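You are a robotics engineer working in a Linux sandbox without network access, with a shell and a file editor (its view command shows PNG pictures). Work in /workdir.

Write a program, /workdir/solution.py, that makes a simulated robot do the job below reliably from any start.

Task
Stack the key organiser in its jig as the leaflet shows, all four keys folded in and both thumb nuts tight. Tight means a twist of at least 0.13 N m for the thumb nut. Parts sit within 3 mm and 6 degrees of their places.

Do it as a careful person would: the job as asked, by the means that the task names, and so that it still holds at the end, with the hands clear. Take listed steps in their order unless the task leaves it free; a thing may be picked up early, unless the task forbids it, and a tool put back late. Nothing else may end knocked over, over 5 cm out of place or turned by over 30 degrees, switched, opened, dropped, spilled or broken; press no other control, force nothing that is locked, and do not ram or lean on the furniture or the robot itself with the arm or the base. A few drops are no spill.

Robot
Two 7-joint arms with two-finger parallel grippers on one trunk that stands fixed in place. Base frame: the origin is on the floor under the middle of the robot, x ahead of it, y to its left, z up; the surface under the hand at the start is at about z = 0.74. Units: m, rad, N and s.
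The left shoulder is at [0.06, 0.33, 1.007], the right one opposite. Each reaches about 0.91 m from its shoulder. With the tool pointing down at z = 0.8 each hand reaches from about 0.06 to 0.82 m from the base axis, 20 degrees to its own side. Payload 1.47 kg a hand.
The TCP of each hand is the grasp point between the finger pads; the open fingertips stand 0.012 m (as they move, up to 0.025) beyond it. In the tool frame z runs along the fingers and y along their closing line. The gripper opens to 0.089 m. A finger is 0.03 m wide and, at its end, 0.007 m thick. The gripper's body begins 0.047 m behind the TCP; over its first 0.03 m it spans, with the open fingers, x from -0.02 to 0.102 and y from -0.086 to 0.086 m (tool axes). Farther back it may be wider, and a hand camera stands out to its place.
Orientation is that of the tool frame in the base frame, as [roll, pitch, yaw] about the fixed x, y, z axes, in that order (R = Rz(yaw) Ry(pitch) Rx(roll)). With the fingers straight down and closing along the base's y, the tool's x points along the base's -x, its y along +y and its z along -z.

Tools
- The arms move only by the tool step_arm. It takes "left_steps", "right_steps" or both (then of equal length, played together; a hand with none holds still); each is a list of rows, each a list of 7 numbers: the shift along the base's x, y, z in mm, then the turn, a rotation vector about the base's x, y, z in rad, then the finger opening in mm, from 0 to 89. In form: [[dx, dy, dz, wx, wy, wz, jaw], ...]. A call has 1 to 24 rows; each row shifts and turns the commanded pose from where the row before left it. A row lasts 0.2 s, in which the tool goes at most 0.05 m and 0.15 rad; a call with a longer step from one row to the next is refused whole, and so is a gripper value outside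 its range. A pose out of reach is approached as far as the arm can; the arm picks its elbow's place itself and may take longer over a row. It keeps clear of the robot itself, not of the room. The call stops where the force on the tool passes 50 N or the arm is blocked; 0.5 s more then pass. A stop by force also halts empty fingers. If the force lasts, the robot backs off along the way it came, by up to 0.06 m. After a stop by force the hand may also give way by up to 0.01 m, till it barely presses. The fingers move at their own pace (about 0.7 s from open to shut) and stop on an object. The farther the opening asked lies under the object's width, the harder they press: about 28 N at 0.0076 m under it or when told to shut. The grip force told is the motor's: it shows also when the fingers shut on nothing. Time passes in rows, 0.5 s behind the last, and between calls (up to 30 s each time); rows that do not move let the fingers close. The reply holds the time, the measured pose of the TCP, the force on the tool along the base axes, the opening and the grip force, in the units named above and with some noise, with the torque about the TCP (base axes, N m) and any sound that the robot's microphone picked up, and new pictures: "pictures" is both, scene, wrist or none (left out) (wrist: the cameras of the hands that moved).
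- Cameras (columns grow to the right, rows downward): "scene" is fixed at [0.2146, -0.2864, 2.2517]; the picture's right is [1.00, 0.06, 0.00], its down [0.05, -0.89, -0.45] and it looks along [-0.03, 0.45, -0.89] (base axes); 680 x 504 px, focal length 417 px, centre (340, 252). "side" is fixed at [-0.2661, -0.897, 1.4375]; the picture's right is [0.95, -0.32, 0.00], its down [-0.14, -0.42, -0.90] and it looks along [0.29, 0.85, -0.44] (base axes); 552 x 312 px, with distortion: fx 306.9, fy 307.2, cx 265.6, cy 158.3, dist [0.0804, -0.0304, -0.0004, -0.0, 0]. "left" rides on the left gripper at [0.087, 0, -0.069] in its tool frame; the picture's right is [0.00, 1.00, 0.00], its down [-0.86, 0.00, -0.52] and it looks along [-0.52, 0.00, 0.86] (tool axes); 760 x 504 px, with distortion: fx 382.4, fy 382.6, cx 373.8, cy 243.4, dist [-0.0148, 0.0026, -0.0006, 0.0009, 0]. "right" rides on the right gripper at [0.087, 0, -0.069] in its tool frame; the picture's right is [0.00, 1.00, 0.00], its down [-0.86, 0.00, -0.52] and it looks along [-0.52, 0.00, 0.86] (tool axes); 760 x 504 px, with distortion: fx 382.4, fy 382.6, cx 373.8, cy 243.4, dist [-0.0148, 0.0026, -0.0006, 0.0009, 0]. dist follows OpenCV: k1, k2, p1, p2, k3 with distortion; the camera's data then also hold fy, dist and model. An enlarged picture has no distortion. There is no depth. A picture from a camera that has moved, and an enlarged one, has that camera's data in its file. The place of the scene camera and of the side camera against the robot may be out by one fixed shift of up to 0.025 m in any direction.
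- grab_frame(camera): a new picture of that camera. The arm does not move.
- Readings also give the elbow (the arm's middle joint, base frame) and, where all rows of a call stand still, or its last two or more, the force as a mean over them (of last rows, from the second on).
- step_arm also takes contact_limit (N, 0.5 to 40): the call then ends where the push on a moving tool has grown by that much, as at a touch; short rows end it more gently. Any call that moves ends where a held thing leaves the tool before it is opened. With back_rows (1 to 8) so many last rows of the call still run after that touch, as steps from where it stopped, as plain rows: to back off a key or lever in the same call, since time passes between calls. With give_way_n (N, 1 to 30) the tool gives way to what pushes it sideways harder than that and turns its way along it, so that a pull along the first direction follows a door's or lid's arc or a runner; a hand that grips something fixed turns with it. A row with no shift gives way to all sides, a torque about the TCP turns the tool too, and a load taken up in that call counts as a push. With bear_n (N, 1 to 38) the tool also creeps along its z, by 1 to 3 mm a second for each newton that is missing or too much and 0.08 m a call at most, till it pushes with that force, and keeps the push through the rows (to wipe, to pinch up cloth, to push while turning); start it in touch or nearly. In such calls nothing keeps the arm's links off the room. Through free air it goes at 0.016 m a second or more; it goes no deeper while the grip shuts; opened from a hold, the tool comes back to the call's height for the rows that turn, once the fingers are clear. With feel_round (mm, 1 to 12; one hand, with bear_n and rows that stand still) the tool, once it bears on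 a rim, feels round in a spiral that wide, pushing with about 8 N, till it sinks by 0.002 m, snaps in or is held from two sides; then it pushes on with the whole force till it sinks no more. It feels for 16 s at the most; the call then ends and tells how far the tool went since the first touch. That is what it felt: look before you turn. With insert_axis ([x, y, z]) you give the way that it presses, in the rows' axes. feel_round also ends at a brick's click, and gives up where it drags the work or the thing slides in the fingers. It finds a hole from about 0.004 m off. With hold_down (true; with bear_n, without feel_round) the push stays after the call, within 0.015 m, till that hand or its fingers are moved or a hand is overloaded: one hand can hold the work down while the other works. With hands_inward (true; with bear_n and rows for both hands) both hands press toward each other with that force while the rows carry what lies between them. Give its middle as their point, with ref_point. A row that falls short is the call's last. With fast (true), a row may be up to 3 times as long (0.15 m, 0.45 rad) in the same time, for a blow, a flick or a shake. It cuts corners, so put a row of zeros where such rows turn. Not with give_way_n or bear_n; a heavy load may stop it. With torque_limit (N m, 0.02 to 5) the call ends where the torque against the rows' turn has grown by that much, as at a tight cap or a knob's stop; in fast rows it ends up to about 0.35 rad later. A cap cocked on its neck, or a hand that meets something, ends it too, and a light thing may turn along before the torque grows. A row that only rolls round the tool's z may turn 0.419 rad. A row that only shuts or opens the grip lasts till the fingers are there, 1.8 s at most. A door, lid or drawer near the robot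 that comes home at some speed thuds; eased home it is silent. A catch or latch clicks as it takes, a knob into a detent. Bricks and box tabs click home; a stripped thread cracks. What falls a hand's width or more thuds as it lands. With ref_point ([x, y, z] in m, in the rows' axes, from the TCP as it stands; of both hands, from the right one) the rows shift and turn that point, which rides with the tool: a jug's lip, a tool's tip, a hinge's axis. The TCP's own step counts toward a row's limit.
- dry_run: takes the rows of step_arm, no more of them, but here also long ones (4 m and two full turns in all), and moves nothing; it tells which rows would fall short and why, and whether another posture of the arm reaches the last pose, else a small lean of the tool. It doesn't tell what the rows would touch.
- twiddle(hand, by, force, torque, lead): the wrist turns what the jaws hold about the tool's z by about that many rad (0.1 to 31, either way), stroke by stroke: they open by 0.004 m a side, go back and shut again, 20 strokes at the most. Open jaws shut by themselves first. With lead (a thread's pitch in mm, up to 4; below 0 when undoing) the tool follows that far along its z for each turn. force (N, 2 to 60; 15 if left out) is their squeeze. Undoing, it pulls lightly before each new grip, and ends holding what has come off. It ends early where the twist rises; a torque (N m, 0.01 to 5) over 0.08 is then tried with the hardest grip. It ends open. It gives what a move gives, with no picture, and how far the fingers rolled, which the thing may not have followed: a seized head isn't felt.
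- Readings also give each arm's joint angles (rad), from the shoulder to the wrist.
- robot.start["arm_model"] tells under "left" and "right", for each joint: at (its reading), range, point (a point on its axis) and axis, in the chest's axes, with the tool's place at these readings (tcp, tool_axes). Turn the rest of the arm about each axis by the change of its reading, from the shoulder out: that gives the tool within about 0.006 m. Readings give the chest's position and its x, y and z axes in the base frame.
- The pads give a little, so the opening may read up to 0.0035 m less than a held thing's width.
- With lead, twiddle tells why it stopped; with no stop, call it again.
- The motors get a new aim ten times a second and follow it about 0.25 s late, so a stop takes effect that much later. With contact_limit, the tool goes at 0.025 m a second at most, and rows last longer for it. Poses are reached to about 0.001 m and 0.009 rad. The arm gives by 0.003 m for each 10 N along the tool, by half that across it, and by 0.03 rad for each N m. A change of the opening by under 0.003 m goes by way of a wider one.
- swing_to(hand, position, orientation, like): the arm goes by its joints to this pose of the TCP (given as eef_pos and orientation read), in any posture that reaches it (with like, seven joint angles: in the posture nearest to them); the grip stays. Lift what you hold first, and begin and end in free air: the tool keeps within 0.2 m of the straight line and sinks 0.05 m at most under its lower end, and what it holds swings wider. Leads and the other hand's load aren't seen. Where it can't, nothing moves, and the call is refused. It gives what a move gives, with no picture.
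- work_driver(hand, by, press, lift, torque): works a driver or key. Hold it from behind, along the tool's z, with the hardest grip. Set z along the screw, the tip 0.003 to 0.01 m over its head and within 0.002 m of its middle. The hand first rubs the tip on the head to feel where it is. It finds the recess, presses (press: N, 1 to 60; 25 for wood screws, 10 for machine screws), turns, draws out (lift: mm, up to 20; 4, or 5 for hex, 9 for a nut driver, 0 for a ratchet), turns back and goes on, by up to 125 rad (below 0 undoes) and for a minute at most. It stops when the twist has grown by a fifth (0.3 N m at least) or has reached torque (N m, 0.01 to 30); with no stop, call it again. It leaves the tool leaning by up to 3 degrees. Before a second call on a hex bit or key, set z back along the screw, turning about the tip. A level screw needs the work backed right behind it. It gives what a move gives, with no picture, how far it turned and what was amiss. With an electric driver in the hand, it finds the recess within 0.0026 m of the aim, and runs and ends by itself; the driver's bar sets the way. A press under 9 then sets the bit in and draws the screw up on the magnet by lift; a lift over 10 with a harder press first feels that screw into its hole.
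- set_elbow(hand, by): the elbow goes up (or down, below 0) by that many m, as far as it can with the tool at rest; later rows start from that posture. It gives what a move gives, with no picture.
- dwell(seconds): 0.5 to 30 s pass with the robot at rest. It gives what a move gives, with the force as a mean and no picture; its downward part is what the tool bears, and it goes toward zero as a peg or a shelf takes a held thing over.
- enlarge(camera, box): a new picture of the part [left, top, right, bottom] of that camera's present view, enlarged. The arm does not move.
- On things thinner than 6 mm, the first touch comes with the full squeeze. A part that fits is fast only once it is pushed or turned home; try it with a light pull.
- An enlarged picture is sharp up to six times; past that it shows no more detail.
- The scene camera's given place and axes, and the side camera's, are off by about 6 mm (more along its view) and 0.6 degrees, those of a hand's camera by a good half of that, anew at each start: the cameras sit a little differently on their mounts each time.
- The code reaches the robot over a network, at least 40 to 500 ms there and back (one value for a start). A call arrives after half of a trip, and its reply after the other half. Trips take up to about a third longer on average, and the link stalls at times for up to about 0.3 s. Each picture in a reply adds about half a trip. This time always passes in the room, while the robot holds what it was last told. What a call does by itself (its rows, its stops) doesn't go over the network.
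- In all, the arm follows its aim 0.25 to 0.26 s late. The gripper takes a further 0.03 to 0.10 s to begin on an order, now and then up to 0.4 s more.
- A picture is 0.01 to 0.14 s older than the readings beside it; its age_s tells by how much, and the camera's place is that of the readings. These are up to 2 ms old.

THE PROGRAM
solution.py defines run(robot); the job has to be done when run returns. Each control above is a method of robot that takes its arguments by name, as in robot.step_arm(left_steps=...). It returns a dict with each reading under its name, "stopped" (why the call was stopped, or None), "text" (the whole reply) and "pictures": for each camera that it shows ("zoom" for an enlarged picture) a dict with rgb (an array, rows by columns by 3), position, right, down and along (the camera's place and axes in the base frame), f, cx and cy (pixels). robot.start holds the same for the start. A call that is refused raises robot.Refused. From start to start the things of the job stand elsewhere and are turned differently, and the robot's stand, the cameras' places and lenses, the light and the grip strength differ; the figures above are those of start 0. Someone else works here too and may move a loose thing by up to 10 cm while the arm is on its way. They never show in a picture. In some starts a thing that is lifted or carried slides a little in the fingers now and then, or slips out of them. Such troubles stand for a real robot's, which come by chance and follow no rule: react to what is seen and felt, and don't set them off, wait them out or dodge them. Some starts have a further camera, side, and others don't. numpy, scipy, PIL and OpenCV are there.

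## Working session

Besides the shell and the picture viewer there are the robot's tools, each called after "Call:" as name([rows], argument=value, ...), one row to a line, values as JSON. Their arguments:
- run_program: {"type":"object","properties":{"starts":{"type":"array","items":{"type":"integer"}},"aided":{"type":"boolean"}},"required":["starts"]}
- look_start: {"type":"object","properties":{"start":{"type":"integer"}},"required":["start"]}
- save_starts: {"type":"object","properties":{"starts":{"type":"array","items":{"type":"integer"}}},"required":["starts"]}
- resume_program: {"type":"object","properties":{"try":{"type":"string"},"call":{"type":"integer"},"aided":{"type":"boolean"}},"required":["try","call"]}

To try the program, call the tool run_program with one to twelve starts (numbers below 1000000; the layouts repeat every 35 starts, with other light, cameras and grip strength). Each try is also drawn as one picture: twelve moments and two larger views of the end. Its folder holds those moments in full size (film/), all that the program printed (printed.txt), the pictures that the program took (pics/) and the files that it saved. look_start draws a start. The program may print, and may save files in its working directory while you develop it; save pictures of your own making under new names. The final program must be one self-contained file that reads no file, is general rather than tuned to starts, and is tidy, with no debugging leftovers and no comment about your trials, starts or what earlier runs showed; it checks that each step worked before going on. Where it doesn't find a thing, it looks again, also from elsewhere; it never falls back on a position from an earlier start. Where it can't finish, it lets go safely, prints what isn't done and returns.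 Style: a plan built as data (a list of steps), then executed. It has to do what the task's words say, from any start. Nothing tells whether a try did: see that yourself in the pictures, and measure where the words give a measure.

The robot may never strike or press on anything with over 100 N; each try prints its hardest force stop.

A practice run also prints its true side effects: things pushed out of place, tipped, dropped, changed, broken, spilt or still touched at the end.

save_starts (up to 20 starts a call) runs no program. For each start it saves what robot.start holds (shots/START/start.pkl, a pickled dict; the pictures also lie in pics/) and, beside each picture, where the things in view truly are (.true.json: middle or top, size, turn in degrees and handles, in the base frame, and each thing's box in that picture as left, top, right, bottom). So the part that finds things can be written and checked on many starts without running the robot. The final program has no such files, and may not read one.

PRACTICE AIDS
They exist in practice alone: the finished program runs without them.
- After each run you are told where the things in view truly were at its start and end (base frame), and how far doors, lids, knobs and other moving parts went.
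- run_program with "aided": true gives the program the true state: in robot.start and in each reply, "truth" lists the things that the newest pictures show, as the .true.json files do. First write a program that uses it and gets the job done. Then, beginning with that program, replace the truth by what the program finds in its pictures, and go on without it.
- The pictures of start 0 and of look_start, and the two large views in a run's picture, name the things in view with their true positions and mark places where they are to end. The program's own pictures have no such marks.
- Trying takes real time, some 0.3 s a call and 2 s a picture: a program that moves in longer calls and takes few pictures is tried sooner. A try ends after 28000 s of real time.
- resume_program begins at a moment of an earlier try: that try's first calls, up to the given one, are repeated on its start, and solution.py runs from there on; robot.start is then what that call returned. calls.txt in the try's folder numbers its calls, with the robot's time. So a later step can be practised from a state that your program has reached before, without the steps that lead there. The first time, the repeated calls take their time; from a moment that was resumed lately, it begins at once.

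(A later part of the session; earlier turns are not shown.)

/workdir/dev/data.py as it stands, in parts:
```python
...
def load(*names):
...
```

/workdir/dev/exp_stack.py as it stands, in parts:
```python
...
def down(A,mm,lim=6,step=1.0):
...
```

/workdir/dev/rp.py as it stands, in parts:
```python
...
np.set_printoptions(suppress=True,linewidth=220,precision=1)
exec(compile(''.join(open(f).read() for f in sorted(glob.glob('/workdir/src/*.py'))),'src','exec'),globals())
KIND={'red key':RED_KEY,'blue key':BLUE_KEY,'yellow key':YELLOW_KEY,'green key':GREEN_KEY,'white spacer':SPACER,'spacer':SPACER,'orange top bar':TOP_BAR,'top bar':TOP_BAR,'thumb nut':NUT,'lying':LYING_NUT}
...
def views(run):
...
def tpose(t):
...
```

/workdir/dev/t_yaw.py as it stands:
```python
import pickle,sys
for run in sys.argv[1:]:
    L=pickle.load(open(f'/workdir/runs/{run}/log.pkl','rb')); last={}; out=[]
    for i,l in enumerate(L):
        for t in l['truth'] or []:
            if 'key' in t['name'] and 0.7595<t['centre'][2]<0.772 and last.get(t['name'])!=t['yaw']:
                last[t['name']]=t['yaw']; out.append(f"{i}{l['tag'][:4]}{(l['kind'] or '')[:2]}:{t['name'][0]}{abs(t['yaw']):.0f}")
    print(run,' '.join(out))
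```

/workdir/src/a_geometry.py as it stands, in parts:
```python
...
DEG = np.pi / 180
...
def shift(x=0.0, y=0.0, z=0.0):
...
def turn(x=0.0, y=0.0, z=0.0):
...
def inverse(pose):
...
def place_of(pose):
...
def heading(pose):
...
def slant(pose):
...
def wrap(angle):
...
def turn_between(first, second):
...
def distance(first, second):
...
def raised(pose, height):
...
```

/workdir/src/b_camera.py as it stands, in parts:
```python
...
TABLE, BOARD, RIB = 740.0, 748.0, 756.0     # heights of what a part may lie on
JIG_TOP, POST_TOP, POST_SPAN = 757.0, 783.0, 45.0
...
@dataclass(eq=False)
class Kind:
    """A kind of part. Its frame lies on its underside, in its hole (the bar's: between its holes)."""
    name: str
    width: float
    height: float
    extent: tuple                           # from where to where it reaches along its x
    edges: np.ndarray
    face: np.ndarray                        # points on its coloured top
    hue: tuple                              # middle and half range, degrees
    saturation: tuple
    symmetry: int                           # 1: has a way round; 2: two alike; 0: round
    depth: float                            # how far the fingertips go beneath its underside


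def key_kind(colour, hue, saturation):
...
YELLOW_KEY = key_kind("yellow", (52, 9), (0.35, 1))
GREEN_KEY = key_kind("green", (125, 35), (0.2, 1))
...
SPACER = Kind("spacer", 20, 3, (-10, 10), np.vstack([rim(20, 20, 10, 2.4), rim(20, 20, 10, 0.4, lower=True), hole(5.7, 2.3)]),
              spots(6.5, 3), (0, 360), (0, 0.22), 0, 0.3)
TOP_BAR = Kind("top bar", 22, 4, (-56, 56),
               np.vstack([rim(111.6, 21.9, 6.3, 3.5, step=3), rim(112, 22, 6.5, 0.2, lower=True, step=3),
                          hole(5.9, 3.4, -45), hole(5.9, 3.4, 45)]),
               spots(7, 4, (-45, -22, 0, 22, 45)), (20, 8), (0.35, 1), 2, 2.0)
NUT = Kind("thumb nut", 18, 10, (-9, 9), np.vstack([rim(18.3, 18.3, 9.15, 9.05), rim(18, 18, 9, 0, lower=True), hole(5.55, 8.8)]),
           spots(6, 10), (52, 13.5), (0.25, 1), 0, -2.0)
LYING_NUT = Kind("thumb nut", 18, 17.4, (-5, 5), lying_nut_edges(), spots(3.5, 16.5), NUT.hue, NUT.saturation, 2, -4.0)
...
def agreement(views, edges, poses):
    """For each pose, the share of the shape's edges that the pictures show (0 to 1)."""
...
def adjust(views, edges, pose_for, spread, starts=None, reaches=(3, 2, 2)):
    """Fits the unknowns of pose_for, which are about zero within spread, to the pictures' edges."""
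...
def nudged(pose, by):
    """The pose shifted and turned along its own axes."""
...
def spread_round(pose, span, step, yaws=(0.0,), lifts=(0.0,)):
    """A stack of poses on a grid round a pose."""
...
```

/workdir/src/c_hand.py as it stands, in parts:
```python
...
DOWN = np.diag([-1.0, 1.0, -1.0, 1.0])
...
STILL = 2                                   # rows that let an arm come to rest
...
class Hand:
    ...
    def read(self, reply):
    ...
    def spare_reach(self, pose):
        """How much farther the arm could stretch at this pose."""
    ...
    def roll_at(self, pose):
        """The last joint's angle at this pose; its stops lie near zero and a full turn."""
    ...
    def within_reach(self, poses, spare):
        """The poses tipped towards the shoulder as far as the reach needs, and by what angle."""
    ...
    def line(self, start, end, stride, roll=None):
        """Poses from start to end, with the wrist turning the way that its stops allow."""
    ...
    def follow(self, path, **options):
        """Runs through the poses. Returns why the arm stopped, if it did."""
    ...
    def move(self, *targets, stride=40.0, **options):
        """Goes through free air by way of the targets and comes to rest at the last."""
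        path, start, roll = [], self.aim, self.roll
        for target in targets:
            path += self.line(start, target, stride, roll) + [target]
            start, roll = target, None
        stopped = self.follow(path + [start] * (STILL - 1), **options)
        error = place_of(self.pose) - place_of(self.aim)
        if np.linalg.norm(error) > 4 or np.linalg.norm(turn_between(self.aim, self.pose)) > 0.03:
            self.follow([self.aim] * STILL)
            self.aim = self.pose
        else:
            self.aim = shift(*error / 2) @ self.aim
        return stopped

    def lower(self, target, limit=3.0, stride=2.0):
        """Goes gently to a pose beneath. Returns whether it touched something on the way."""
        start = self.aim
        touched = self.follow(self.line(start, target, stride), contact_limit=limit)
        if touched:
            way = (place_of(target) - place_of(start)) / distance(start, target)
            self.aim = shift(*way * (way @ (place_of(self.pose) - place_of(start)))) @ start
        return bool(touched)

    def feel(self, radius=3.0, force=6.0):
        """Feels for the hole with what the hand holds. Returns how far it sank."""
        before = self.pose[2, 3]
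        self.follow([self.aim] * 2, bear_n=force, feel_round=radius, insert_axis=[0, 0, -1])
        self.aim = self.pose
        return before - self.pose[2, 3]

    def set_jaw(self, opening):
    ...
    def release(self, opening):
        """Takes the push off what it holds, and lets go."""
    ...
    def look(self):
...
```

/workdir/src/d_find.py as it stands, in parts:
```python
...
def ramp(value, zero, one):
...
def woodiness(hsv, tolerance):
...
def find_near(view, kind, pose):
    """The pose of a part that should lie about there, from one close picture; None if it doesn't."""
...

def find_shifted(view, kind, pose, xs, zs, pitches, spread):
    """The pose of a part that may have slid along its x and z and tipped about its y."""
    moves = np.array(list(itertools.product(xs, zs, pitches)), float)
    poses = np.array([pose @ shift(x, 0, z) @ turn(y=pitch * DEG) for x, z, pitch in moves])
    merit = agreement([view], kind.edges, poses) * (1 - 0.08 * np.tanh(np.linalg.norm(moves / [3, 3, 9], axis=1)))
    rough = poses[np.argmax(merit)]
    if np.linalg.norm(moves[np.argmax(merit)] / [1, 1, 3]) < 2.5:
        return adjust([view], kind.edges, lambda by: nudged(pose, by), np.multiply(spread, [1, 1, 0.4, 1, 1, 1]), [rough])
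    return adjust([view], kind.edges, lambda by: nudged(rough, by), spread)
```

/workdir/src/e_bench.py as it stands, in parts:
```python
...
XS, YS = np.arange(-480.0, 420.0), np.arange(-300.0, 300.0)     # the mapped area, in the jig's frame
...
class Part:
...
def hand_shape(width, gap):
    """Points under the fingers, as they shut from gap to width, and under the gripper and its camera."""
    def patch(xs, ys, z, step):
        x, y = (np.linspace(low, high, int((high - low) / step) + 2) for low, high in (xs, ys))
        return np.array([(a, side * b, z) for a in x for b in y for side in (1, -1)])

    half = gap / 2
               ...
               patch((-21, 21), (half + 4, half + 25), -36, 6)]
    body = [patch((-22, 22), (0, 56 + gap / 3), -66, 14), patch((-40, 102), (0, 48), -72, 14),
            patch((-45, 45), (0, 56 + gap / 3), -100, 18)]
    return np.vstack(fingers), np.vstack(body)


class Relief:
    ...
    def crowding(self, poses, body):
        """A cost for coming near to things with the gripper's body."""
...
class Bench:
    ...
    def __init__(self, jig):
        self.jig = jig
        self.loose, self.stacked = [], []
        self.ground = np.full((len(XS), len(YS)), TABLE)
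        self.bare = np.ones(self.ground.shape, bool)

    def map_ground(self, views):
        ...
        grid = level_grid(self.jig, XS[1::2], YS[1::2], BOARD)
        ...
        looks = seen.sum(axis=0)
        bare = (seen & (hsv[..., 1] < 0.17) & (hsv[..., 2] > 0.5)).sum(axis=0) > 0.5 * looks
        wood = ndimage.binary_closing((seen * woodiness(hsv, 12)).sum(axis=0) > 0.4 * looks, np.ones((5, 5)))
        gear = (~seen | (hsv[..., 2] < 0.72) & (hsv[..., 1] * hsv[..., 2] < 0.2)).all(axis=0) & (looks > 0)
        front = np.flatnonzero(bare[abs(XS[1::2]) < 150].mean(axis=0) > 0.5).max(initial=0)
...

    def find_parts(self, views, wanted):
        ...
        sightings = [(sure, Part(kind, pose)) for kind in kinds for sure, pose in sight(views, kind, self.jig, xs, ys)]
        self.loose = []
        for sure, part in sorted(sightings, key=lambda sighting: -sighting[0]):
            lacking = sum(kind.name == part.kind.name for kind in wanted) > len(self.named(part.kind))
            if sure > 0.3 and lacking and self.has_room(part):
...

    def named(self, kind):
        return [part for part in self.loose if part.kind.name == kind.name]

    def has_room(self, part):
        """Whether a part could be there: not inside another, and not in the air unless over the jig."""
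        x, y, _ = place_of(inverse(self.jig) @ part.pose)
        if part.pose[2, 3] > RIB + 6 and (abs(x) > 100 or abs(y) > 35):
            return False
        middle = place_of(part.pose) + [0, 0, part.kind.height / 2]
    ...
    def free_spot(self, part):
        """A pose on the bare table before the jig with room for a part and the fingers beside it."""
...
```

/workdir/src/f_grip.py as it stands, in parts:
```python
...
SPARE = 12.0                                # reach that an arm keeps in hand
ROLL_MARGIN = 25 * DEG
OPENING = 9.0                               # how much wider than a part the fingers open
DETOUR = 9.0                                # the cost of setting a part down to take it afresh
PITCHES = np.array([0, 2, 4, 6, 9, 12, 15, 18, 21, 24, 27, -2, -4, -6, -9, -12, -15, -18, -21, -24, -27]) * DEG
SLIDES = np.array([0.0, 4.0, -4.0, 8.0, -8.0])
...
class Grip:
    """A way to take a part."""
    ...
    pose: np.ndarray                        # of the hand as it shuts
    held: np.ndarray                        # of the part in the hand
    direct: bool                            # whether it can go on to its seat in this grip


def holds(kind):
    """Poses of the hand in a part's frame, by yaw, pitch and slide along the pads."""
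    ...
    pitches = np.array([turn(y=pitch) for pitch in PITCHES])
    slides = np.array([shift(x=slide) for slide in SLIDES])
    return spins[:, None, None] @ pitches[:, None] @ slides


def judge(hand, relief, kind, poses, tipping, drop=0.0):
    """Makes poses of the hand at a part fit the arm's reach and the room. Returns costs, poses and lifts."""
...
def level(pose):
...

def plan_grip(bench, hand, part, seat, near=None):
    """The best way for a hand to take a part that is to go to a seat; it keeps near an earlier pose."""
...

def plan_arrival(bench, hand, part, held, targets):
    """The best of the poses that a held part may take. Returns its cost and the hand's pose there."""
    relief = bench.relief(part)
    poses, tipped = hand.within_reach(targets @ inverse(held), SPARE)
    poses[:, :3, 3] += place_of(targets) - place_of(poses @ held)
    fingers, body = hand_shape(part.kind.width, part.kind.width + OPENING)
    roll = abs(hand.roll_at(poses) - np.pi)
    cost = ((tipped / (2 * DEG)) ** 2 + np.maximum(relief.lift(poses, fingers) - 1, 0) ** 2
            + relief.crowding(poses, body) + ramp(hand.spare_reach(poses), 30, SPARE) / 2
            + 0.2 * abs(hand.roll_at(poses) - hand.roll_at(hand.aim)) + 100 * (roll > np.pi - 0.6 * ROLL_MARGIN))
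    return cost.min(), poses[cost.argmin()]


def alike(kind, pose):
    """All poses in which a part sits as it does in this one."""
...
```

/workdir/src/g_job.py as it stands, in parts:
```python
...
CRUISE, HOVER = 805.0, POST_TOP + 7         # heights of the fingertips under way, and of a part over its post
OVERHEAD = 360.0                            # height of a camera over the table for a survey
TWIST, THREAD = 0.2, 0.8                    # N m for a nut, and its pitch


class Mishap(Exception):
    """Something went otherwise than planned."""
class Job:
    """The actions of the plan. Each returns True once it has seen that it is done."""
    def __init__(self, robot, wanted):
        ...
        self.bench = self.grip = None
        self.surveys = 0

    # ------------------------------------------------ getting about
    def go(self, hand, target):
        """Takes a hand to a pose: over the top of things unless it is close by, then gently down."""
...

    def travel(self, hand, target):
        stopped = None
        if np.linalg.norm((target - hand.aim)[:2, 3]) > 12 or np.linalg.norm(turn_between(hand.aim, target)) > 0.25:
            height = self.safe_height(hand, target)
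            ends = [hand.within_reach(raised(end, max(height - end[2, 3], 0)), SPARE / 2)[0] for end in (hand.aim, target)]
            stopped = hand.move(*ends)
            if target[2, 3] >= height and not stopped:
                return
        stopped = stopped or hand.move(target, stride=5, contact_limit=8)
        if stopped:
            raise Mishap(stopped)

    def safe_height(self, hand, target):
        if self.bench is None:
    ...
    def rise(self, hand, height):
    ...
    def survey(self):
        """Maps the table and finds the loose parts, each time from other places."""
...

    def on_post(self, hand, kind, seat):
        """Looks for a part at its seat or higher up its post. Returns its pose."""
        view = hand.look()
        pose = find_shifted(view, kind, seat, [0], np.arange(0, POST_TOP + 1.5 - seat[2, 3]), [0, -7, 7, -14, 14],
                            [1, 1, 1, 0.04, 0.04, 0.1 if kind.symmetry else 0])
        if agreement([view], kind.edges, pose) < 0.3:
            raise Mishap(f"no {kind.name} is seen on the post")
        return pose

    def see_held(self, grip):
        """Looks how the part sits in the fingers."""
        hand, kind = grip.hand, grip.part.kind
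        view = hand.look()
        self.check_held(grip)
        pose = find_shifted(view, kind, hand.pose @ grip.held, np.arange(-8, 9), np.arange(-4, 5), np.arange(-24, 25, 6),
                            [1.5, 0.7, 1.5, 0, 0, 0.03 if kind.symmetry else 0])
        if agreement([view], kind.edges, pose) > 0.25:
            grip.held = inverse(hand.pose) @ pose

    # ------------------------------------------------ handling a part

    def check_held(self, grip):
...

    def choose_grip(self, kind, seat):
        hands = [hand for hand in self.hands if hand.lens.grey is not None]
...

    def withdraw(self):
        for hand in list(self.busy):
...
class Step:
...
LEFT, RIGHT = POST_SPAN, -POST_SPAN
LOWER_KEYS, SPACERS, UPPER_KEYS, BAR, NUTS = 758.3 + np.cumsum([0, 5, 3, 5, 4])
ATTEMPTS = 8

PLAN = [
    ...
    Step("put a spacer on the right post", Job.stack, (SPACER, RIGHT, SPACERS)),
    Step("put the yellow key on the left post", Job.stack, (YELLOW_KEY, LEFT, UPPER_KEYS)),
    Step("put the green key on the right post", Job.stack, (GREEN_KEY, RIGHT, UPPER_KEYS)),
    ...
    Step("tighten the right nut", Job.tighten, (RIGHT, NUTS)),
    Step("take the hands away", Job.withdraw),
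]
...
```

```bash
cd /workdir/dev; python3 t_yaw.py 017_start70 017_start78 017_start75 017_start47; python3 - <<'E'
import pickle
L=pickle.load(open('/workdir/runs/017_start70/log.pkl','rb'))
for i in range(46,62): print(i,L[i]['tag'],L[i]['t'],[(t['name'][:3],t['yaw']) for t in L[i]['truth'] if 'key' in t['name'] or 'top' in t['name']])
E
grep -n "" /workdir/runs/017_start70/calls.txt | sed -n '195,260p' | cut -c1-170
```

```text
017_start70 12on_pre:r90 16on_pbl:r89 16on_pbl:b89 20on_psp:r90 20on_psp:b88 32on_pye:y90 36on_pgr:b89 36on_pgr:y92 36on_pgr:g89 39look:y91 39look:g86 46on_pgr:g90 51pickth:y90 55on_pth:b88 55on_pth:g86
017_start78 12on_pre:r90 16on_pbl:b90 24look:b75 30see_sp:r91 31on_psp:r90 35on_pye:r91 35on_pye:y90 39on_pgr:g91
017_start75 12on_pre:r90 16on_pbl:b90 38on_pye:y90 42on_pgr:g90
017_start47 12on_pre:r91 16on_pbl:b90 20on_psp:r90 24look:r79 24look:b88 42look:r77 42look:b86
46 on_post 517.7 [('red', -90.0), ('blu', 89.0), ('yel', -91.0), ('gre', 90.0), ('ora', -93.0)]
47 pick 535.2 [('red', -90.0), ('blu', 89.0), ('yel', -91.0), ('gre', 90.0), ('ora', -93.0)]
48 pick 539.3 [('red', -90.0), ('blu', 89.0), ('yel', -91.0), ('gre', 90.0), ('ora', -93.0)]
49 see_held 552.4 [('red', -90.0), ('blu', 89.0), ('yel', -91.0), ('gre', 90.0), ('ora', -90.0)]
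50 on_post 562.0 [('red', -90.0), ('blu', 89.0), ('yel', -91.0), ('gre', 90.0), ('ora', -90.0)]
51 pick 599.2 [('red', -90.0), ('blu', 89.0), ('yel', -90.0), ('gre', 90.0), ('ora', -90.0)]
52 pick 603.3 [('red', -90.0), ('blu', 89.0), ('yel', -90.0), ('gre', 90.0), ('ora', -90.0)]
53 see_held 615.4 [('red', -90.0), ('blu', 89.0), ('yel', -90.0), ('gre', 90.0), ('ora', -90.0)]
54 on_post 663.3 [('red', -90.0), ('blu', 89.0), ('yel', -90.0), ('gre', 90.0), ('ora', -90.0)]
55 on_post 782.9 [('red', -90.0), ('blu', 88.0), ('yel', -90.0), ('gre', 86.0), ('ora', -90.0)]
56 pick 789.2 [('red', -90.0), ('blu', 88.0), ('yel', -90.0), ('gre', 86.0), ('ora', -90.0)]
57 pick 793.4 [('red', -90.0), ('blu', 88.0), ('yel', -90.0), ('gre', 86.0), ('ora', -90.0)]
58 look_from 810.3 [('red', -90.0), ('blu', 88.0), ('yel', -90.0), ('gre', 86.0), ('ora', -90.0)]
59 look_from 814.1 [('red', -90.0), ('blu', 88.0), ('yel', -90.0), ('gre', 86.0), ('ora', -90.0)]
60 look_from 823.6 [('red', -90.0), ('blu', 88.0), ('yel', -90.0), ('gre', 86.0), ('ora', -90.0)]
61 look_from 827.6 [('red', -90.0), ('blu', 88.0), ('yel', -90.0), ('gre', 86.0), ('ora', -90.0)]
195:195 522.7 s step_arm
196:196 527.2 s step_arm
197:197 532.9 s step_arm
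198:198 534.1 s step_arm
199:199 535.2 s step_arm
200:200 538.2 s step_arm
201:201 539.3 s step_arm
202:202 541.1 s step_arm
203:203 543.1 s step_arm
204:204 544.6 s step_arm
205:205 546.3 s step_arm
206:206 549.2 s step_arm
207:207 551.3 s step_arm
208:208 552.4 s step_arm
209:209 554.2 s step_arm
210:210 557.4 s step_arm
211:211 558.7 s step_arm
212:212 561.0 s step_arm
213:213 562.0 s step_arm
214:214 564.4 s step_arm
215:215 567.7 s step_arm
216:216 569.1 s step_arm
217:217 570.4 s step_arm
218:218 572.6 s step_arm
219:219 577.4 s step_arm
220:220 581.4 s step_arm
221:221 584.9 s step_arm
222:222 588.2 s step_arm
223:223 589.4 s step_arm
224:224 590.7 s step_arm
225:225 593.0 s step_arm
226:226 596.6 s step_arm
227:227 598.1 s step_arm
228:228 599.2 s step_arm
229:229 602.2 s step_arm
230:230 603.3 s step_arm
231:231 605.2 s step_arm
232:232 607.2 s step_arm
233:233 608.5 s step_arm
234:234 610.2 s step_arm
235:235 612.7 s step_arm
236:236 614.4 s step_arm
237:237 615.4 s step_arm
238:238 617.2 s step_arm
239:239 619.5 s step_arm
240:240 658.7 s twiddle
241:241 660.0 s step_arm
242:242 662.2 s step_arm
243:243 663.3 s step_arm
244:244 665.5 s step_arm
245:245 668.0 s step_arm
246:246 723.7 s twiddle
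247:247 778.3 s twiddle
248:248 779.6 s step_arm
249:249 781.9 s step_arm
250:250 782.9 s step_arm
251:251 786.7 s step_arm
252:252 788.2 s step_arm
253:253 789.2 s step_arm
254:254 792.3 s step_arm
255:255 793.4 s step_arm
256:256 795.4 s step_arm
257:257 797.7 s step_arm
258:258 799.4 s step_arm
259:259 800.9 s step_arm
260:260 802.0 s step_arm
```

```bash
cd /workdir; cp -r src dev/src_v1
python3 - <<'E'
def sub(f,a,b):
    s=open(f).read(); assert s.count(a)==1,(f,a,s.count(a)); open(f,'w').write(s.replace(a,b))
def between(f,a,b,new):
    s=open(f).read(); i=s.index(a); j=s.index(b,i) if b else len(s); open(f,'w').write(s[:i]+new+s[j:])
# ---- kinds
f='src/b_camera.py'
import glob
f=[x for x in glob.glob('src/*.py') if 'class Kind' in open(x).read()][0]
sub(f,"    depth: float                            # how far the fingertips go beneath its underside\n",
"    depth: float                            # how far the fingertips go beneath its underside\n    drop: float = 1.0                       # how far it may fall to its seat\n")
sub(f,"(0, 0.22), 0, 0.3)","(0, 0.22), 0, 1.0, 5.5)")
# ---- hand
f='src/c_hand.py'
between(f,"        stopped = self.follow(path + [start] * (STILL - 1), **options)","    def lower(",'''        return self.follow(path + [start] * (STILL - 1), **options) or self.settle()

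    def settle(self):
        """Waits till a lagging arm is at rest, and learns from where it is what it takes its aim to be."""
        before = self.aim
        for _ in range(6):
            if distance(before, self.pose) < 1.5 and np.linalg.norm(turn_between(before, self.pose)) < 0.015:
                break
            before = self.pose
            self.follow([self.aim] * 2 * STILL)
        error = place_of(self.pose) - place_of(self.aim)
        astray = np.linalg.norm(error) > 3 or np.linalg.norm(turn_between(self.aim, self.pose)) > 0.03
        self.aim = self.pose if astray else shift(*error / 2) @ self.aim

    def home_in(self, target):
        """Corrects the aim till the hand stands right over or at the target."""
        for _ in range(6):
            error, twist = (target - self.pose)[:2, 3], turn_between(self.pose, target)[2]
            if np.hypot(np.linalg.norm(error), POST_SPAN * twist) < 0.55:
                break
            place = place_of(self.aim)
            self.follow([shift(*0.7 * error) @ shift(*place) @ turn(z=0.7 * twist) @ shift(*-place) @ self.aim] * STILL)

''')
between(f,"    def lower(","    def feel(",'''    def lower(self, height, limit=3.0):
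        """Goes gently straight down to a height. Returns whether it touched something on the way."""
        start = self.aim
        touched = self.follow(self.line(start, raised(start, height - start[2, 3]), 2.0), contact_limit=limit)
        if touched:
            self.aim = raised(start, self.pose[2, 3] - start[2, 3])
        return bool(touched)

''')
sub(f,"def feel(self, radius=3.0, force=6.0):","def feel(self, radius, force):")
# ---- finding
f='src/d_find.py'
between(f,"def find_shifted(",None,'''def find_held(view, kind, pose):
    """The pose of a held part, which may have slid along the pads and tipped between them; None if it isn't seen."""
    moves = np.array(list(itertools.product(range(-10, 11), range(-4, 5), range(-30, 31, 6))), float)
    poses = np.array([pose @ shift(x, 0, z) @ turn(y=pitch * DEG) for x, z, pitch in moves])
    merit = agreement([view], kind.edges, poses) * (1 - 0.1 * np.tanh(np.linalg.norm(moves / [3, 3, 9], axis=1)))
    tops = place_of(inverse(view.pose) @ poses @ shift(z=kind.height))
    best = np.argmax(merit * (tops[:, 2] < 0.5))
    slid = np.linalg.norm(moves[best] / [1, 1, 3]) > 2.5
    start, spread = (poses[best], [1.5, 0.5, 1.0, 0, 0.04]) if slid else (pose, [0.6, 0.5, 0.3, 0, 0])
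    found = adjust([view], kind.edges, lambda by: nudged(start, by), spread + [0.03 * bool(kind.symmetry)], [poses[best]])
    return found if agreement([view], kind.edges, found) > 0.25 else None


def find_on_post(view, kind, seat):
    """The pose of a part on its post: at the seat unless it is plainly higher or cocked; None if it isn't there."""
    yaws = {0: [0], 1: range(-12, 13, 2), 2: [-1, 0, 1]}[kind.symmetry]
    play, lowest = (0.5, 2.0) if kind is NUT else (1.2, 4.0)
    tilts = [turn(y=pitch * DEG) for pitch in (0, -7, 7, -14, 14)] + [turn(x=roll * DEG) for roll in (-10, 10)]
    lifts = np.arange(lowest, POST_TOP + 1.5 - seat[2, 3])
    seated = spread_round(seat, play, play / 3, np.multiply(yaws, DEG))
    higher = np.vstack([spread_round(seat @ tilt, 0.8 * play, 0.8 * play, lifts=lifts) for tilt in tilts])
    poses = np.vstack([seated, higher])
    merit = agreement([view], kind.edges, poses) - 0.05 * (np.arange(len(poses)) >= len(seated))
    return poses[merit.argmax()] if merit.max() > 0.33 else None
''')
# ---- bench
f='src/e_bench.py'
between(f,"    body = [patch((-22, 22)","    return np.vstack(fingers)",'''    body = [patch((-12, 12), (0, 52 + gap / 3), -60, 12), patch((-28, 28), (0, 52), -66, 14),
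            patch((40, 108), (0, 14), -88, 14), patch((-58, -30), (0, 25), -102, 14), patch((-40, 40), (0, 54), -140, 20)]
''')
sub(f,'''        wood = ndimage.binary_closing((seen * woodiness(hsv, 12)).sum(axis=0) > 0.4 * looks, np.ones((5, 5)))
''','''        wood = (seen * woodiness(hsv, 12)).sum(axis=0) > 0.4 * looks
        wood[np.ix_(abs(XS[1::2]) < 92, abs(YS[1::2]) < 36)] = False
        wood = ndimage.binary_opening(ndimage.binary_fill_holes(ndimage.binary_closing(wood, iterations=2)), np.ones((15, 15)))
''')
sub(f,"        self.loose, self.stacked = [], []\n","        self.loose, self.stacked = [], []\n        self.phantoms = []                  # parts that a close look did not find\n")
sub(f,'''        self.loose = []
        for sure, part in sorted(sightings, key=lambda sighting: -sighting[0]):
''','''        self.loose = []
        for sure, part in sorted(sightings, key=lambda sighting: -sighting[0] * self.trust(sighting[1])):
''')
sub(f,"    def named(self, kind):",'''    def trust(self, part):
        return 0.5 ** sum(other.kind is part.kind and distance(other.pose, part.pose) < 12 for other in self.phantoms)

    def on_jig(self, part):
        x, y, _ = place_of(inverse(self.jig) @ part.pose)
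        return abs(x) < 100 and abs(y) < 35 and part.pose[2, 3] > BOARD

    def named(self, kind):''')
sub(f,'''        x, y, _ = place_of(inverse(self.jig) @ part.pose)
        if part.pose[2, 3] > RIB + 6 and (abs(x) > 100 or abs(y) > 35):
''','''        if part.pose[2, 3] > RIB + 8 and not self.on_jig(part):
''')
# ---- grips
f='src/f_grip.py'
sub(f,'''    held: np.ndarray                        # of the part in the hand
    direct: bool                            # whether it can go on to its seat in this grip
''','''    direct: bool                            # whether it can go on to its seat in this grip
    held: np.ndarray = None                 # the pose of the part in the hand
''')
sub(f,"    slides = np.array([shift(x=slide) for slide in SLIDES])\n    return spins[:, None, None] @ pitches[:, None] @ slides\n",
'''    slides = np.array([shift(x=slide) for slide in (SLIDES if kind.symmetry else SLIDES[:1])])
    return spins[:, None, None] @ pitches[:, None] @ slides


def as_held(kind, pose):
    """A part's pose in the hand once the pads have centred it and squared it to themselves."""
    pitched = shift(pose[0, 3], 0, pose[2, 3]) @ turn(y=np.arctan2(pose[0, 2], pose[2, 2]))
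    return pitched @ turn(z=np.pi * (kind.symmetry and pitched[:3, 0] @ pose[:3, 0] < 0))
''')
between(f,"def plan_grip(","def plan_arrival(",'''def plan_grip(bench, hand, part, seat, misses, near=None):
    """The best way for a hand to take a part that is to go to a seat: unlike those that missed, and near a pose."""
    kind, relief = part.kind, bench.relief(part)
    ways = holds(kind)
    pitches = PITCHES[:, None]
    cost, poses, lift = judge(hand, relief, kind, level(part.pose) @ ways, 10 * DEG)
    cost += (pitches / np.where(pitches > 0, 12 * DEG, 9 * DEG)) ** 2 + 0.7 * (SLIDES[:ways.shape[2]] / 8) ** 2
    cost += 0.2 * abs(hand.roll_at(poses) - np.pi)
    for miss in misses:
        cost += 3 * (distance(poses, miss) < 15) * ramp(abs(poses[..., :3, 0] @ miss[:3, 0]), 0.8, 1)
    if near is not None:
        cost += 3 * np.linalg.norm(poses[..., :3, :3] - near[:3, :3], axis=(-2, -1))
    onward, seated, seat_lift = judge(hand, relief, kind, seat @ ways, 5 * DEG, kind.drop)
    if kind is NUT:
        onward += (slant(seated) / (1.2 * DEG)) ** 2
    if kind.symmetry != 1:
        best = onward.argmin(axis=0)[None]
        onward, seat_lift = (np.take_along_axis(values, best, axis=0) for values in (onward, seat_lift))
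    onward = onward + np.where(abs(poses[..., 2, 1]) > np.sin(4 * DEG), np.inf, 0)
    if kind is LYING_NUT:
        onward, cost = onward + np.inf, cost + np.where(abs(pitches) < 20 * DEG, np.inf, 0)
    detour = 5 * DETOUR if part.laid_down else DETOUR
    total = cost + np.minimum(onward, detour)
    at = np.unravel_index(total.argmin(), total.shape)
    direct = onward[at] < detour
    extra = max(np.broadcast_to(seat_lift, lift.shape)[at] - lift[at], 0) if direct else 0
    return Grip(total[at], hand, part, raised(poses[at], extra), direct)


''')
between(f,"def plan_arrival(","def alike(",'''def plan_arrival(bench, hand, part, held, targets):
    """The best of the poses that a held part may take. Returns its cost, the hand's pose and its lift there."""
    relief = bench.relief(part)
    poses, tipped = hand.within_reach(targets @ inverse(held), SPARE)
    poses[:, :3, 3] += place_of(targets) - place_of(poses @ held)
    fingers, body = hand_shape(part.kind.width, part.kind.width + OPENING)
    lift, roll = relief.lift(poses, fingers), hand.roll_at(poses)
    cost = ((tipped / (2 * DEG)) ** 2 + np.maximum(lift - part.kind.drop, 0) ** 2
            + relief.crowding(poses, body) + ramp(hand.spare_reach(poses), 30, SPARE) / 2
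            + 0.2 * abs(roll - hand.roll_at(hand.aim)) + 100 * (abs(roll - np.pi) > np.pi - 0.6 * ROLL_MARGIN))
    return cost.min(), poses[cost.argmin()], lift[cost.argmin()]


''')
# ---- job
f='src/g_job.py'
sub(f,"TWIST, THREAD = 0.2, 0.8                    # N m for a nut, and its pitch\n","THREAD, BLADE_WIDTH = 0.8, 8.0\n")
sub(f,"        self.surveys = 0\n","        self.surveys, self.misses = 0, []\n")
between(f,"    def travel(","    def safe_height(",'''    def travel(self, hand, target):
        stopped = None
        if np.linalg.norm((target - hand.aim)[:2, 3]) > 12 or np.linalg.norm(turn_between(hand.aim, target)) > 0.25:
            height = self.safe_height(hand, target)
            ends = [hand.within_reach(raised(end, max(height - end[2, 3], 0)), SPARE / 2)[0] for end in (hand.aim, target)]
            stopped = hand.move(*ends)
        for _ in range(2):
            if not stopped and (distance(hand.aim, target) > 1.5 or np.linalg.norm(turn_between(hand.aim, target)) > 0.01):
                stopped = hand.move(target, stride=5, contact_limit=8)
        if stopped:
            raise Mishap(stopped)

''')
between(f,"    def on_post(","    # ------------------------------------------------ handling",'''    def on_post(self, hand, kind, seat):
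        """Looks for a part at its seat or higher up its post. Returns its pose."""
        pose = find_on_post(hand.look(), kind, seat)
        if pose is None:
            raise Mishap(f"no {kind.name} is seen on the post")
        return pose

    def see_held(self, grip):
        """Looks how the part sits in the fingers."""
        hand = grip.hand
        pose = find_held(hand.look(), grip.part.kind, hand.pose @ grip.held)
        self.check_held(grip)
        if pose is not None:
            grip.held = inverse(hand.pose) @ pose
            grip.held[1, 3] = 0

''')
between(f,"    def choose_grip(","    def withdraw(",'''    def seeing_hands(self):
        return [hand for hand in self.hands if hand.lens.grey is not None]

    def choose_grip(self, kind, seat):
        """The best grip on a part of a kind; one that has fallen on the jig goes first."""
        parts = self.bench.named(kind)
        parts = [part for part in parts if self.bench.on_jig(part)] or parts
        grips = [plan_grip(self.bench, hand, part, seat, self.misses) for hand in self.seeing_hands() for part in parts]
        grip = min(grips, key=lambda grip: grip.cost + 0.3 * (grip.hand not in self.busy), default=None)
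        if grip is None or grip.cost > 60:
            raise Mishap(f"no {kind.name} is seen where a hand can take it")
        return grip

    def approach(self, grip, seat):
        """Comes down over a part, looking where it lies. Returns the grip that suits what was seen."""
        hand, part = grip.hand, grip.part
        hand.jaw = part.kind.width + OPENING
        for height in (55, 20):
            self.go(hand, raised(grip.pose, height))
            pose = find_near(hand.look(), part.kind, part.pose)
            if pose is None:
                self.bench.phantoms.append(part)
                raise Mishap(f"the {part.kind.name} is not where it was seen")
            part.pose = pose
            grip = plan_grip(self.bench, hand, part, seat, self.misses, near=grip.pose)
        return grip

    def pick(self, grip):
        """Takes the part and lifts it; where that has missed before, the fingers go deeper."""
        hand, part = grip.hand, grip.part
        deeper = 1.5 * any(distance(miss, grip.pose) < 15 for miss in self.misses)
        self.misses.append(grip.pose)
        self.go(hand, raised(grip.pose, 15))
        if hand.lower(grip.pose[2, 3] - deeper) and hand.pose[2, 3] > part.pose[2, 3] + part.kind.height:
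            raise Mishap(f"the fingers met something over the {part.kind.name}")
        hand.set_jaw(0)
        grip.held = as_held(part.kind, inverse(hand.pose) @ part.pose)
        self.grip = grip
        self.check_held(grip)
        if hand.gap > part.kind.width + 2:
            raise Mishap(f"the {part.kind.name} is askew in the fingers")
        self.rise(hand, HOVER - part.pose[2, 3] if self.bench.on_jig(part) else 15)
        self.check_held(grip)
        self.misses.pop()

    def set_down(self, grip):
        """Lays the held part on the bare table. A nut that lay on its side is tipped so that it falls flat."""
        hand, part = grip.hand, grip.part
        spot, middle = self.bench.free_spot(part)
        lying = part.kind is LYING_NUT
        if lying:
            tipping = turn(y=48 * DEG * np.sign((grip.held[:3, :3].T @ [0, 0, 1])[0]))
            targets = alike(NUT, spot) @ shift(z=10.5) @ tipping @ shift(z=-8.7)
        else:
            targets = alike(TOP_BAR if part.kind.symmetry else NUT, spot) @ shift(-middle)
        _, pose, _ = plan_arrival(self.bench, hand, part, grip.held, targets)
        self.go(hand, raised(pose, 15))
        self.check_held(grip)
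        hand.lower(pose[2, 3] - 4)
        part.pose = level(shift(z=TABLE - (hand.pose @ grip.held)[2, 3]) @ hand.pose @ grip.held)
        part.laid_down = True
        self.let_go(hand)
        if lying:
            self.survey()

    def let_go(self, hand):
        hand.release(max(hand.gap, 18) + OPENING)
        self.grip = None
        self.rise(hand, 32)

    def insert(self, grip, seat):
        """Brings the held part over its post and down it. Returns whether it went down."""
        hand, part, kind = grip.hand, grip.part, grip.part.kind
        for radius in (2.0, 3.0, 4.0):
            for height in (HOVER, POST_TOP + 3):
                cost, pose, lift = plan_arrival(self.bench, hand, part, grip.held, alike(kind, seat))
                if cost > 2 * DETOUR or (kind is NUT and slant(pose) > 7 * DEG):
                    return False
                self.go(hand, raised(pose, height - seat[2, 3]))
                if height == HOVER:
                    self.see_held(grip)
            hand.home_in(pose)
            if self.thread(grip, pose[2, 3], lift, radius):
                return True
            self.rise(hand, HOVER - (hand.pose @ grip.held)[2, 3])
        return False

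    def thread(self, grip, seated, lift, radius):
        """Lowers the hand towards the height at which its part is seated, feeling past what stops it."""
        hand, kind = grip.hand, grip.part.kind
        lowest = seated + (max(lift + 1.5, 0) if kind is SPACER else -1.5)
        enough = seated + {TOP_BAR: 1.1, NUT: POST_TOP - 1.8 - NUTS, SPACER: max(lift + 3.0, 3.0)}.get(kind, 2.2)
        hand.lower(lowest)
        for _ in range(3):
            if hand.pose[2, 3] < enough or hand.feel(radius, 3.0 if kind is SPACER else 6.0) < 0.5:
                break
            self.check_held(grip)
        if kind is SPACER and hand.pose[2, 3] < lowest - 0.7:
            hand.follow([raised(hand.aim, lowest - hand.pose[2, 3])])
        return hand.pose[2, 3] < enough

    def turn_nut(self, hand, angle, torque):
        """Turns the nut between the fingers on. Returns whether the twist rose to the torque."""
        hand.read(self.robot.twiddle(hand=hand.side, by=angle, force=15, torque=torque, lead=THREAD))
        hand.aim, hand.jaw, self.grip = hand.pose, NUT.width + OPENING, None
        return "torque asked for" in (hand.reply["stopped"] or "")

    def straddle(self, part, height, opening):
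        """Sets open fingers, as upright as may be, on either side of a part on the jig. Returns the hand."""
        options = [(plan_arrival(self.bench, hand, part, shift(z=height) @ DOWN, alike(part.kind, part.pose)), hand)
                   for hand in self.seeing_hands()]
        (_, pose, _), hand = min(options, key=lambda option: option[0][0] + (option[1] not in self.busy))
        hand.jaw = opening
        self.go(hand, raised(pose, HOVER + 10 - pose[2, 3]))
        self.go(hand, pose)
        hand.home_in(pose)
        return hand

    # ------------------------------------------------ the steps

    def seat(self, post, height):
        return self.bench.jig @ shift(post, 0, height - TABLE) @ turn(z=np.pi * (post > 0))

    def stack(self, kind, post, height):
        """Puts a part on its post, unless it has fallen there; a nut is given its first turns."""
        seat = self.seat(post, height)
        grip = self.approach(self.choose_grip(kind, seat), seat)
        hand, part = grip.hand, grip.part
        pose = find_on_post(hand.look(), kind, seat) if distance(part.pose, seat) < 10 else None
        if pose is None or not (kind is NUT or distance(pose, seat) < 2):
            self.pick(grip)
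            if not (grip.direct and self.insert(grip, seat)):
                self.set_down(grip)
                return False
            if kind is NUT:
                self.turn_nut(hand, 12, SNUG)
            self.let_go(hand)
            pose = self.on_post(hand, kind, seat)
        part.pose = pose
        if kind is not NUT and distance(pose, seat) > 2:
            print(f"The {kind.name} has not gone down to its seat; taking it again.")
            return False
        self.bench.loose.remove(part)
        self.bench.stacked.append(part)
        self.wanted.remove(kind)
        return True

    def fold_in(self):
        """Pinches the blades between the posts so that they lie in line with the bars."""
        hand = self.straddle(Part(TOP_BAR, self.seat(0, LOWER_KEYS)), 1.7, 50.0)
        for _ in range(4):
            hand.set_jaw(0)
            excess = hand.gap - BLADE_WIDTH
            hand.set_jaw(50.0)
            if abs(excess) < 2:
                break
            hand.follow([raised(hand.aim, 0.7 * np.sign(excess))] * STILL)
        self.rise(hand, 32)
        return abs(excess) < 2

    def tighten(self, post, torque):
        seat = self.seat(post, NUTS)
        nut = min(self.bench.stacked, key=lambda part: distance(part.pose, raised(seat, 5)))
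        nut.pose = seat
        hand = self.straddle(nut, 2.0, NUT.width + OPENING)
        tight = any(self.turn_nut(hand, 14, torque) for _ in range(4))
        self.let_go(hand)
        return tight and distance(self.on_post(hand, NUT, seat), seat) < 2

''')
sub(f,"ATTEMPTS = 8\n","SNUG, TIGHT = 0.06, 0.2                     # N m\nATTEMPTS = 8\n")
between(f,'''    Step("put the yellow key''','''    Step("take the hands away"''','''    Step("fold the lower keys in", Job.fold_in),
    Step("put the yellow key on the left post", Job.stack, (YELLOW_KEY, LEFT, UPPER_KEYS)),
    Step("put the green key on the right post", Job.stack, (GREEN_KEY, RIGHT, UPPER_KEYS)),
    Step("fold all keys in", Job.fold_in),
    Step("put the top bar on both posts", Job.stack, (TOP_BAR, 0.0, BAR)),
    Step("start a nut on the left post", Job.stack, (NUT, LEFT, NUTS)),
    Step("run the left nut down", Job.tighten, (LEFT, SNUG)),
    Step("start a nut on the right post", Job.stack, (NUT, RIGHT, NUTS)),
    Step("tighten the right nut", Job.tighten, (RIGHT, TIGHT)),
    Step("tighten the left nut", Job.tighten, (LEFT, TIGHT)),
''')
E
python3 dev/build.py
cd dev; cat > t_post.py <<'E'
from rp import *
for run in sys.argv[1:]:
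    V,J=views(run); out=[]; out2=[]
    for i,v in enumerate(V):
        k=KIND.get(v.l['kind']); E=v.l['expect']
        if v.tag=='on_post':
            t=time.time(); s=f'{i}{k.name[:3]}'
            for dz in (0,-3,-6.7,-9.7):
                S=raised(E,dz); r=find_on_post(v,k,S)
                s+=' '+('None' if r is None else f'{r[2,3]-S[2,3]:.0f}'+(f't{slant(r)/DEG:.0f}' if slant(r)>.01 else '')+(f'({agreement([v],k.edges,r):.2f},y{wrap(heading(r)-heading(E))/DEG:.0f})' if dz==0 else ''))
            r=find_on_post(v,k,raised(E,{'key':8,'cer':3,'bar':4,'nut':0}[k.name[-3:]])); s+=' |up '+('None' if r is None else f'{agreement([v],k.edges,r):.2f}')
            out.append(s)
        if v.tag=='see_held':
            H=as_held(k,inverse(v.pose)@E); r=find_held(v,k,v.pose@H); T=[t for t in v.l['truth'] if KIND.get(t['name']) is k]; P=tpose(min(T,key=lambda t:distance(tpose(t),E)))
            out2.append(f'{i}{k.name[:3]} exp{place_of(H)} fit{None if r is None else place_of(inverse(v.pose)@r)} true{place_of(inverse(v.pose)@P)} dp{0 if r is None else np.linalg.norm(turn_between(v.pose@H,r))/DEG:.0f}')
    print(run); print('\n'.join(out+out2))
E
time python3 t_post.py 017_start47 017_start70 017_start75 017_start78
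```

```text
1287 lines
017_start47
12red 0(0.64,y-2) 5 6 9 |up 0.42
16blu 0(0.73,y0) 5 8 11 |up 0.45
20spa 0(0.78,y0) 0 7t7 10t7 |up 0.69
11red exp[-1.1  0.  -0.9] fit[-1.2 -0.2 -0.9] true[-1.4  0.1 -0.8] dp0
15blu exp[0.1 0.  0.4] fit[ 0.4 -0.1  0.5] true[-0.1  0.1  0.5] dp1
19spa exp[7.  0.  0.8] fit[9.9 0.1 1.5] true[9.4 0.6 1.1] dp0
23spa exp[8.  0.  1.7] fit[11.6  0.2  3.1] true[12.1  0.3  3.2] dp6
017_start70
12red 0(0.65,y0) 4 8 11 |up 0.52
16blu 0(0.70,y-2) 0 8 11 |up 0.41
20spa 0(0.78,y0) 0 8 11 |up 0.78
28spa 0(0.71,y0) 0 8 11 |up 0.65
32yel 0(0.69,y0) 0 5t7 8t7 |up 0.38
36gre 0(0.68,y0) 0 6 9 |up 0.50
46gre 0(0.70,y0) 0 7t10 10t10 |up 0.45
50top 0(0.66,y0) 0 6 9 |up 0.58
54thu 2(0.70,y0) 5 9 12 |up 0.70
55thu 0(0.63,y0) 3 6 9 |up 0.63
11red exp[-0.3  0.  -0.2] fit[-1.5  0.1 -0.5] true[-1.4 -0.3 -0.1] dp0
15blu exp[ 0.   0.  -1.1] fit[-1.2 -0.1 -1.4] true[-1.4  0.5 -1. ] dp0
19spa exp[3.6 0.  0.8] fit[ 3.4 -0.   0.8] true[ 3.1 -0.2  0.9] dp0
27spa exp[-0.3  0.   0.7] fit[-0.3  0.   0.7] true[-0.3  0.   1.1] dp0
31yel exp[ 0.3  0.  -0.2] fit[-1.  -0.  -0.5] true[-0.9  0.1  0.3] dp0
35gre exp[ 0.3  0.  -0. ] fit[-0.8 -0.1 -0.2] true[-1.3  0.4 -0.4] dp1
45gre exp[-0.   0.  -0.3] fit[-3.  -0.1  3.5] true[-1.2  0.1  2.7] dp1
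49top exp[ 0.   0.  -2.8] fit[-0.3  0.2 -2.9] true[-0.7 -0.1 -3.4] dp0
53thu exp[0.6 0.  7.6] fit[0.1 0.  7.5] true[ 0.5 -0.1  7.2] dp0
017_start75
12red 0(0.61,y0) 6 7 10 |up 0.49
16blu 0(0.76,y0) 4 8 11 |up 0.59
20blu 0(0.71,y0) 0 6 9 |up 0.40
30spa 0(0.76,y0) 4 8 11 |up 0.77
34spa 0(0.72,y0) 0 5t10 8t10 |up 0.51
38yel 0(0.69,y0) 4 9 12 |up 0.52
42gre 0(0.67,y0) 4 7 10 |up 0.34
46top 0(0.64,y0) 0 6 9 |up 0.50
11red exp[ 0.3  0.  -1.3] fit[-0.5  0.1 -1.5] true[-1.1 -0.  -1.3] dp1
15blu exp[-4.2  0.  -0.1] fit[-3.8  0.  -0. ] true[-3.1 -0.   0.4] dp0
19blu exp[ 1.4  0.  -1.5] fit[ 0.   0.1 -1.8] true[-1.9  0.6  0. ] dp1
29spa exp[-0.9  0.   0.9] fit[-1.1  0.   0.9] true[-1.8 -0.2  0.7] dp0
33spa exp[-0.3  0.   0.6] fit[-0.5 -0.1  0.6] true[-0.4  0.4  0.7] dp0
37yel exp[ 0.   0.  -1.2] fit[-0.5  0.1 -1.4] true[-0.5  0.6 -1.2] dp0
41gre exp[-3.9  0.  -1. ] fit[-7.  -0.  -2.6] true[-5.9  0.1 -3.7] dp0
45top exp[-0.3  0.  -0.9] fit[-0.3 -0.1 -0.8] true[-0.  -0.2 -0.9] dp0
017_start78
12red 0(0.60,y0) 5 9 12 |up 0.48
16blu 0(0.78,y0) 0 9t10 12t10 |up 0.61
20spa 0(0.74,y0) 0 8t7 11t7 |up 0.73
31spa 0(0.74,y0) 0 4 7 |up 0.59
35yel 0(0.66,y0) 6 10 13 |up 0.51
39gre 0(0.65,y0) 0 0 11t10 |up 0.50
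43top 0(0.68,y0) 0 6 9 |up 0.61
11red exp[-0.2  0.  -0.3] fit[-1.3 -0.1 -0.6] true[-2.5  0.2 -0.1] dp0
15blu exp[-7.6  0.   2.1] fit[-7.4 -0.3  2.2] true[-7.6  0.2  2.5] dp0
19spa exp[-0.1  0.   0.5] fit[-0.1 -0.2  0.6] true[-0.9  0.5 -0.3] dp0
23spa exp[0.  0.  1.3] fit[ 0.1 -0.1  1.4] true[-0.7 -0.   1.1] dp0
30spa exp[4.2 0.  1.8] fit[ 3.8 -0.1  1.7] true[ 4.8 -0.4  0.9] dp0
34yel exp[-0.1  0.  -0.4] fit[-1.  -0.2 -0.7] true[-1.3  0.3 -0. ] dp0
38gre exp[8.1 0.  0.9] fit[ 8.7 -0.4  1.2] true[ 8.9 -0.2  0.9] dp0
42top exp[ 4.4  0.  -1.5] fit[ 4.3 -0.1 -1.5] true[ 3.1 -0.2  1. ] dp0
real	0m27.548s
user	0m25.476s
sys	0m2.265s
```

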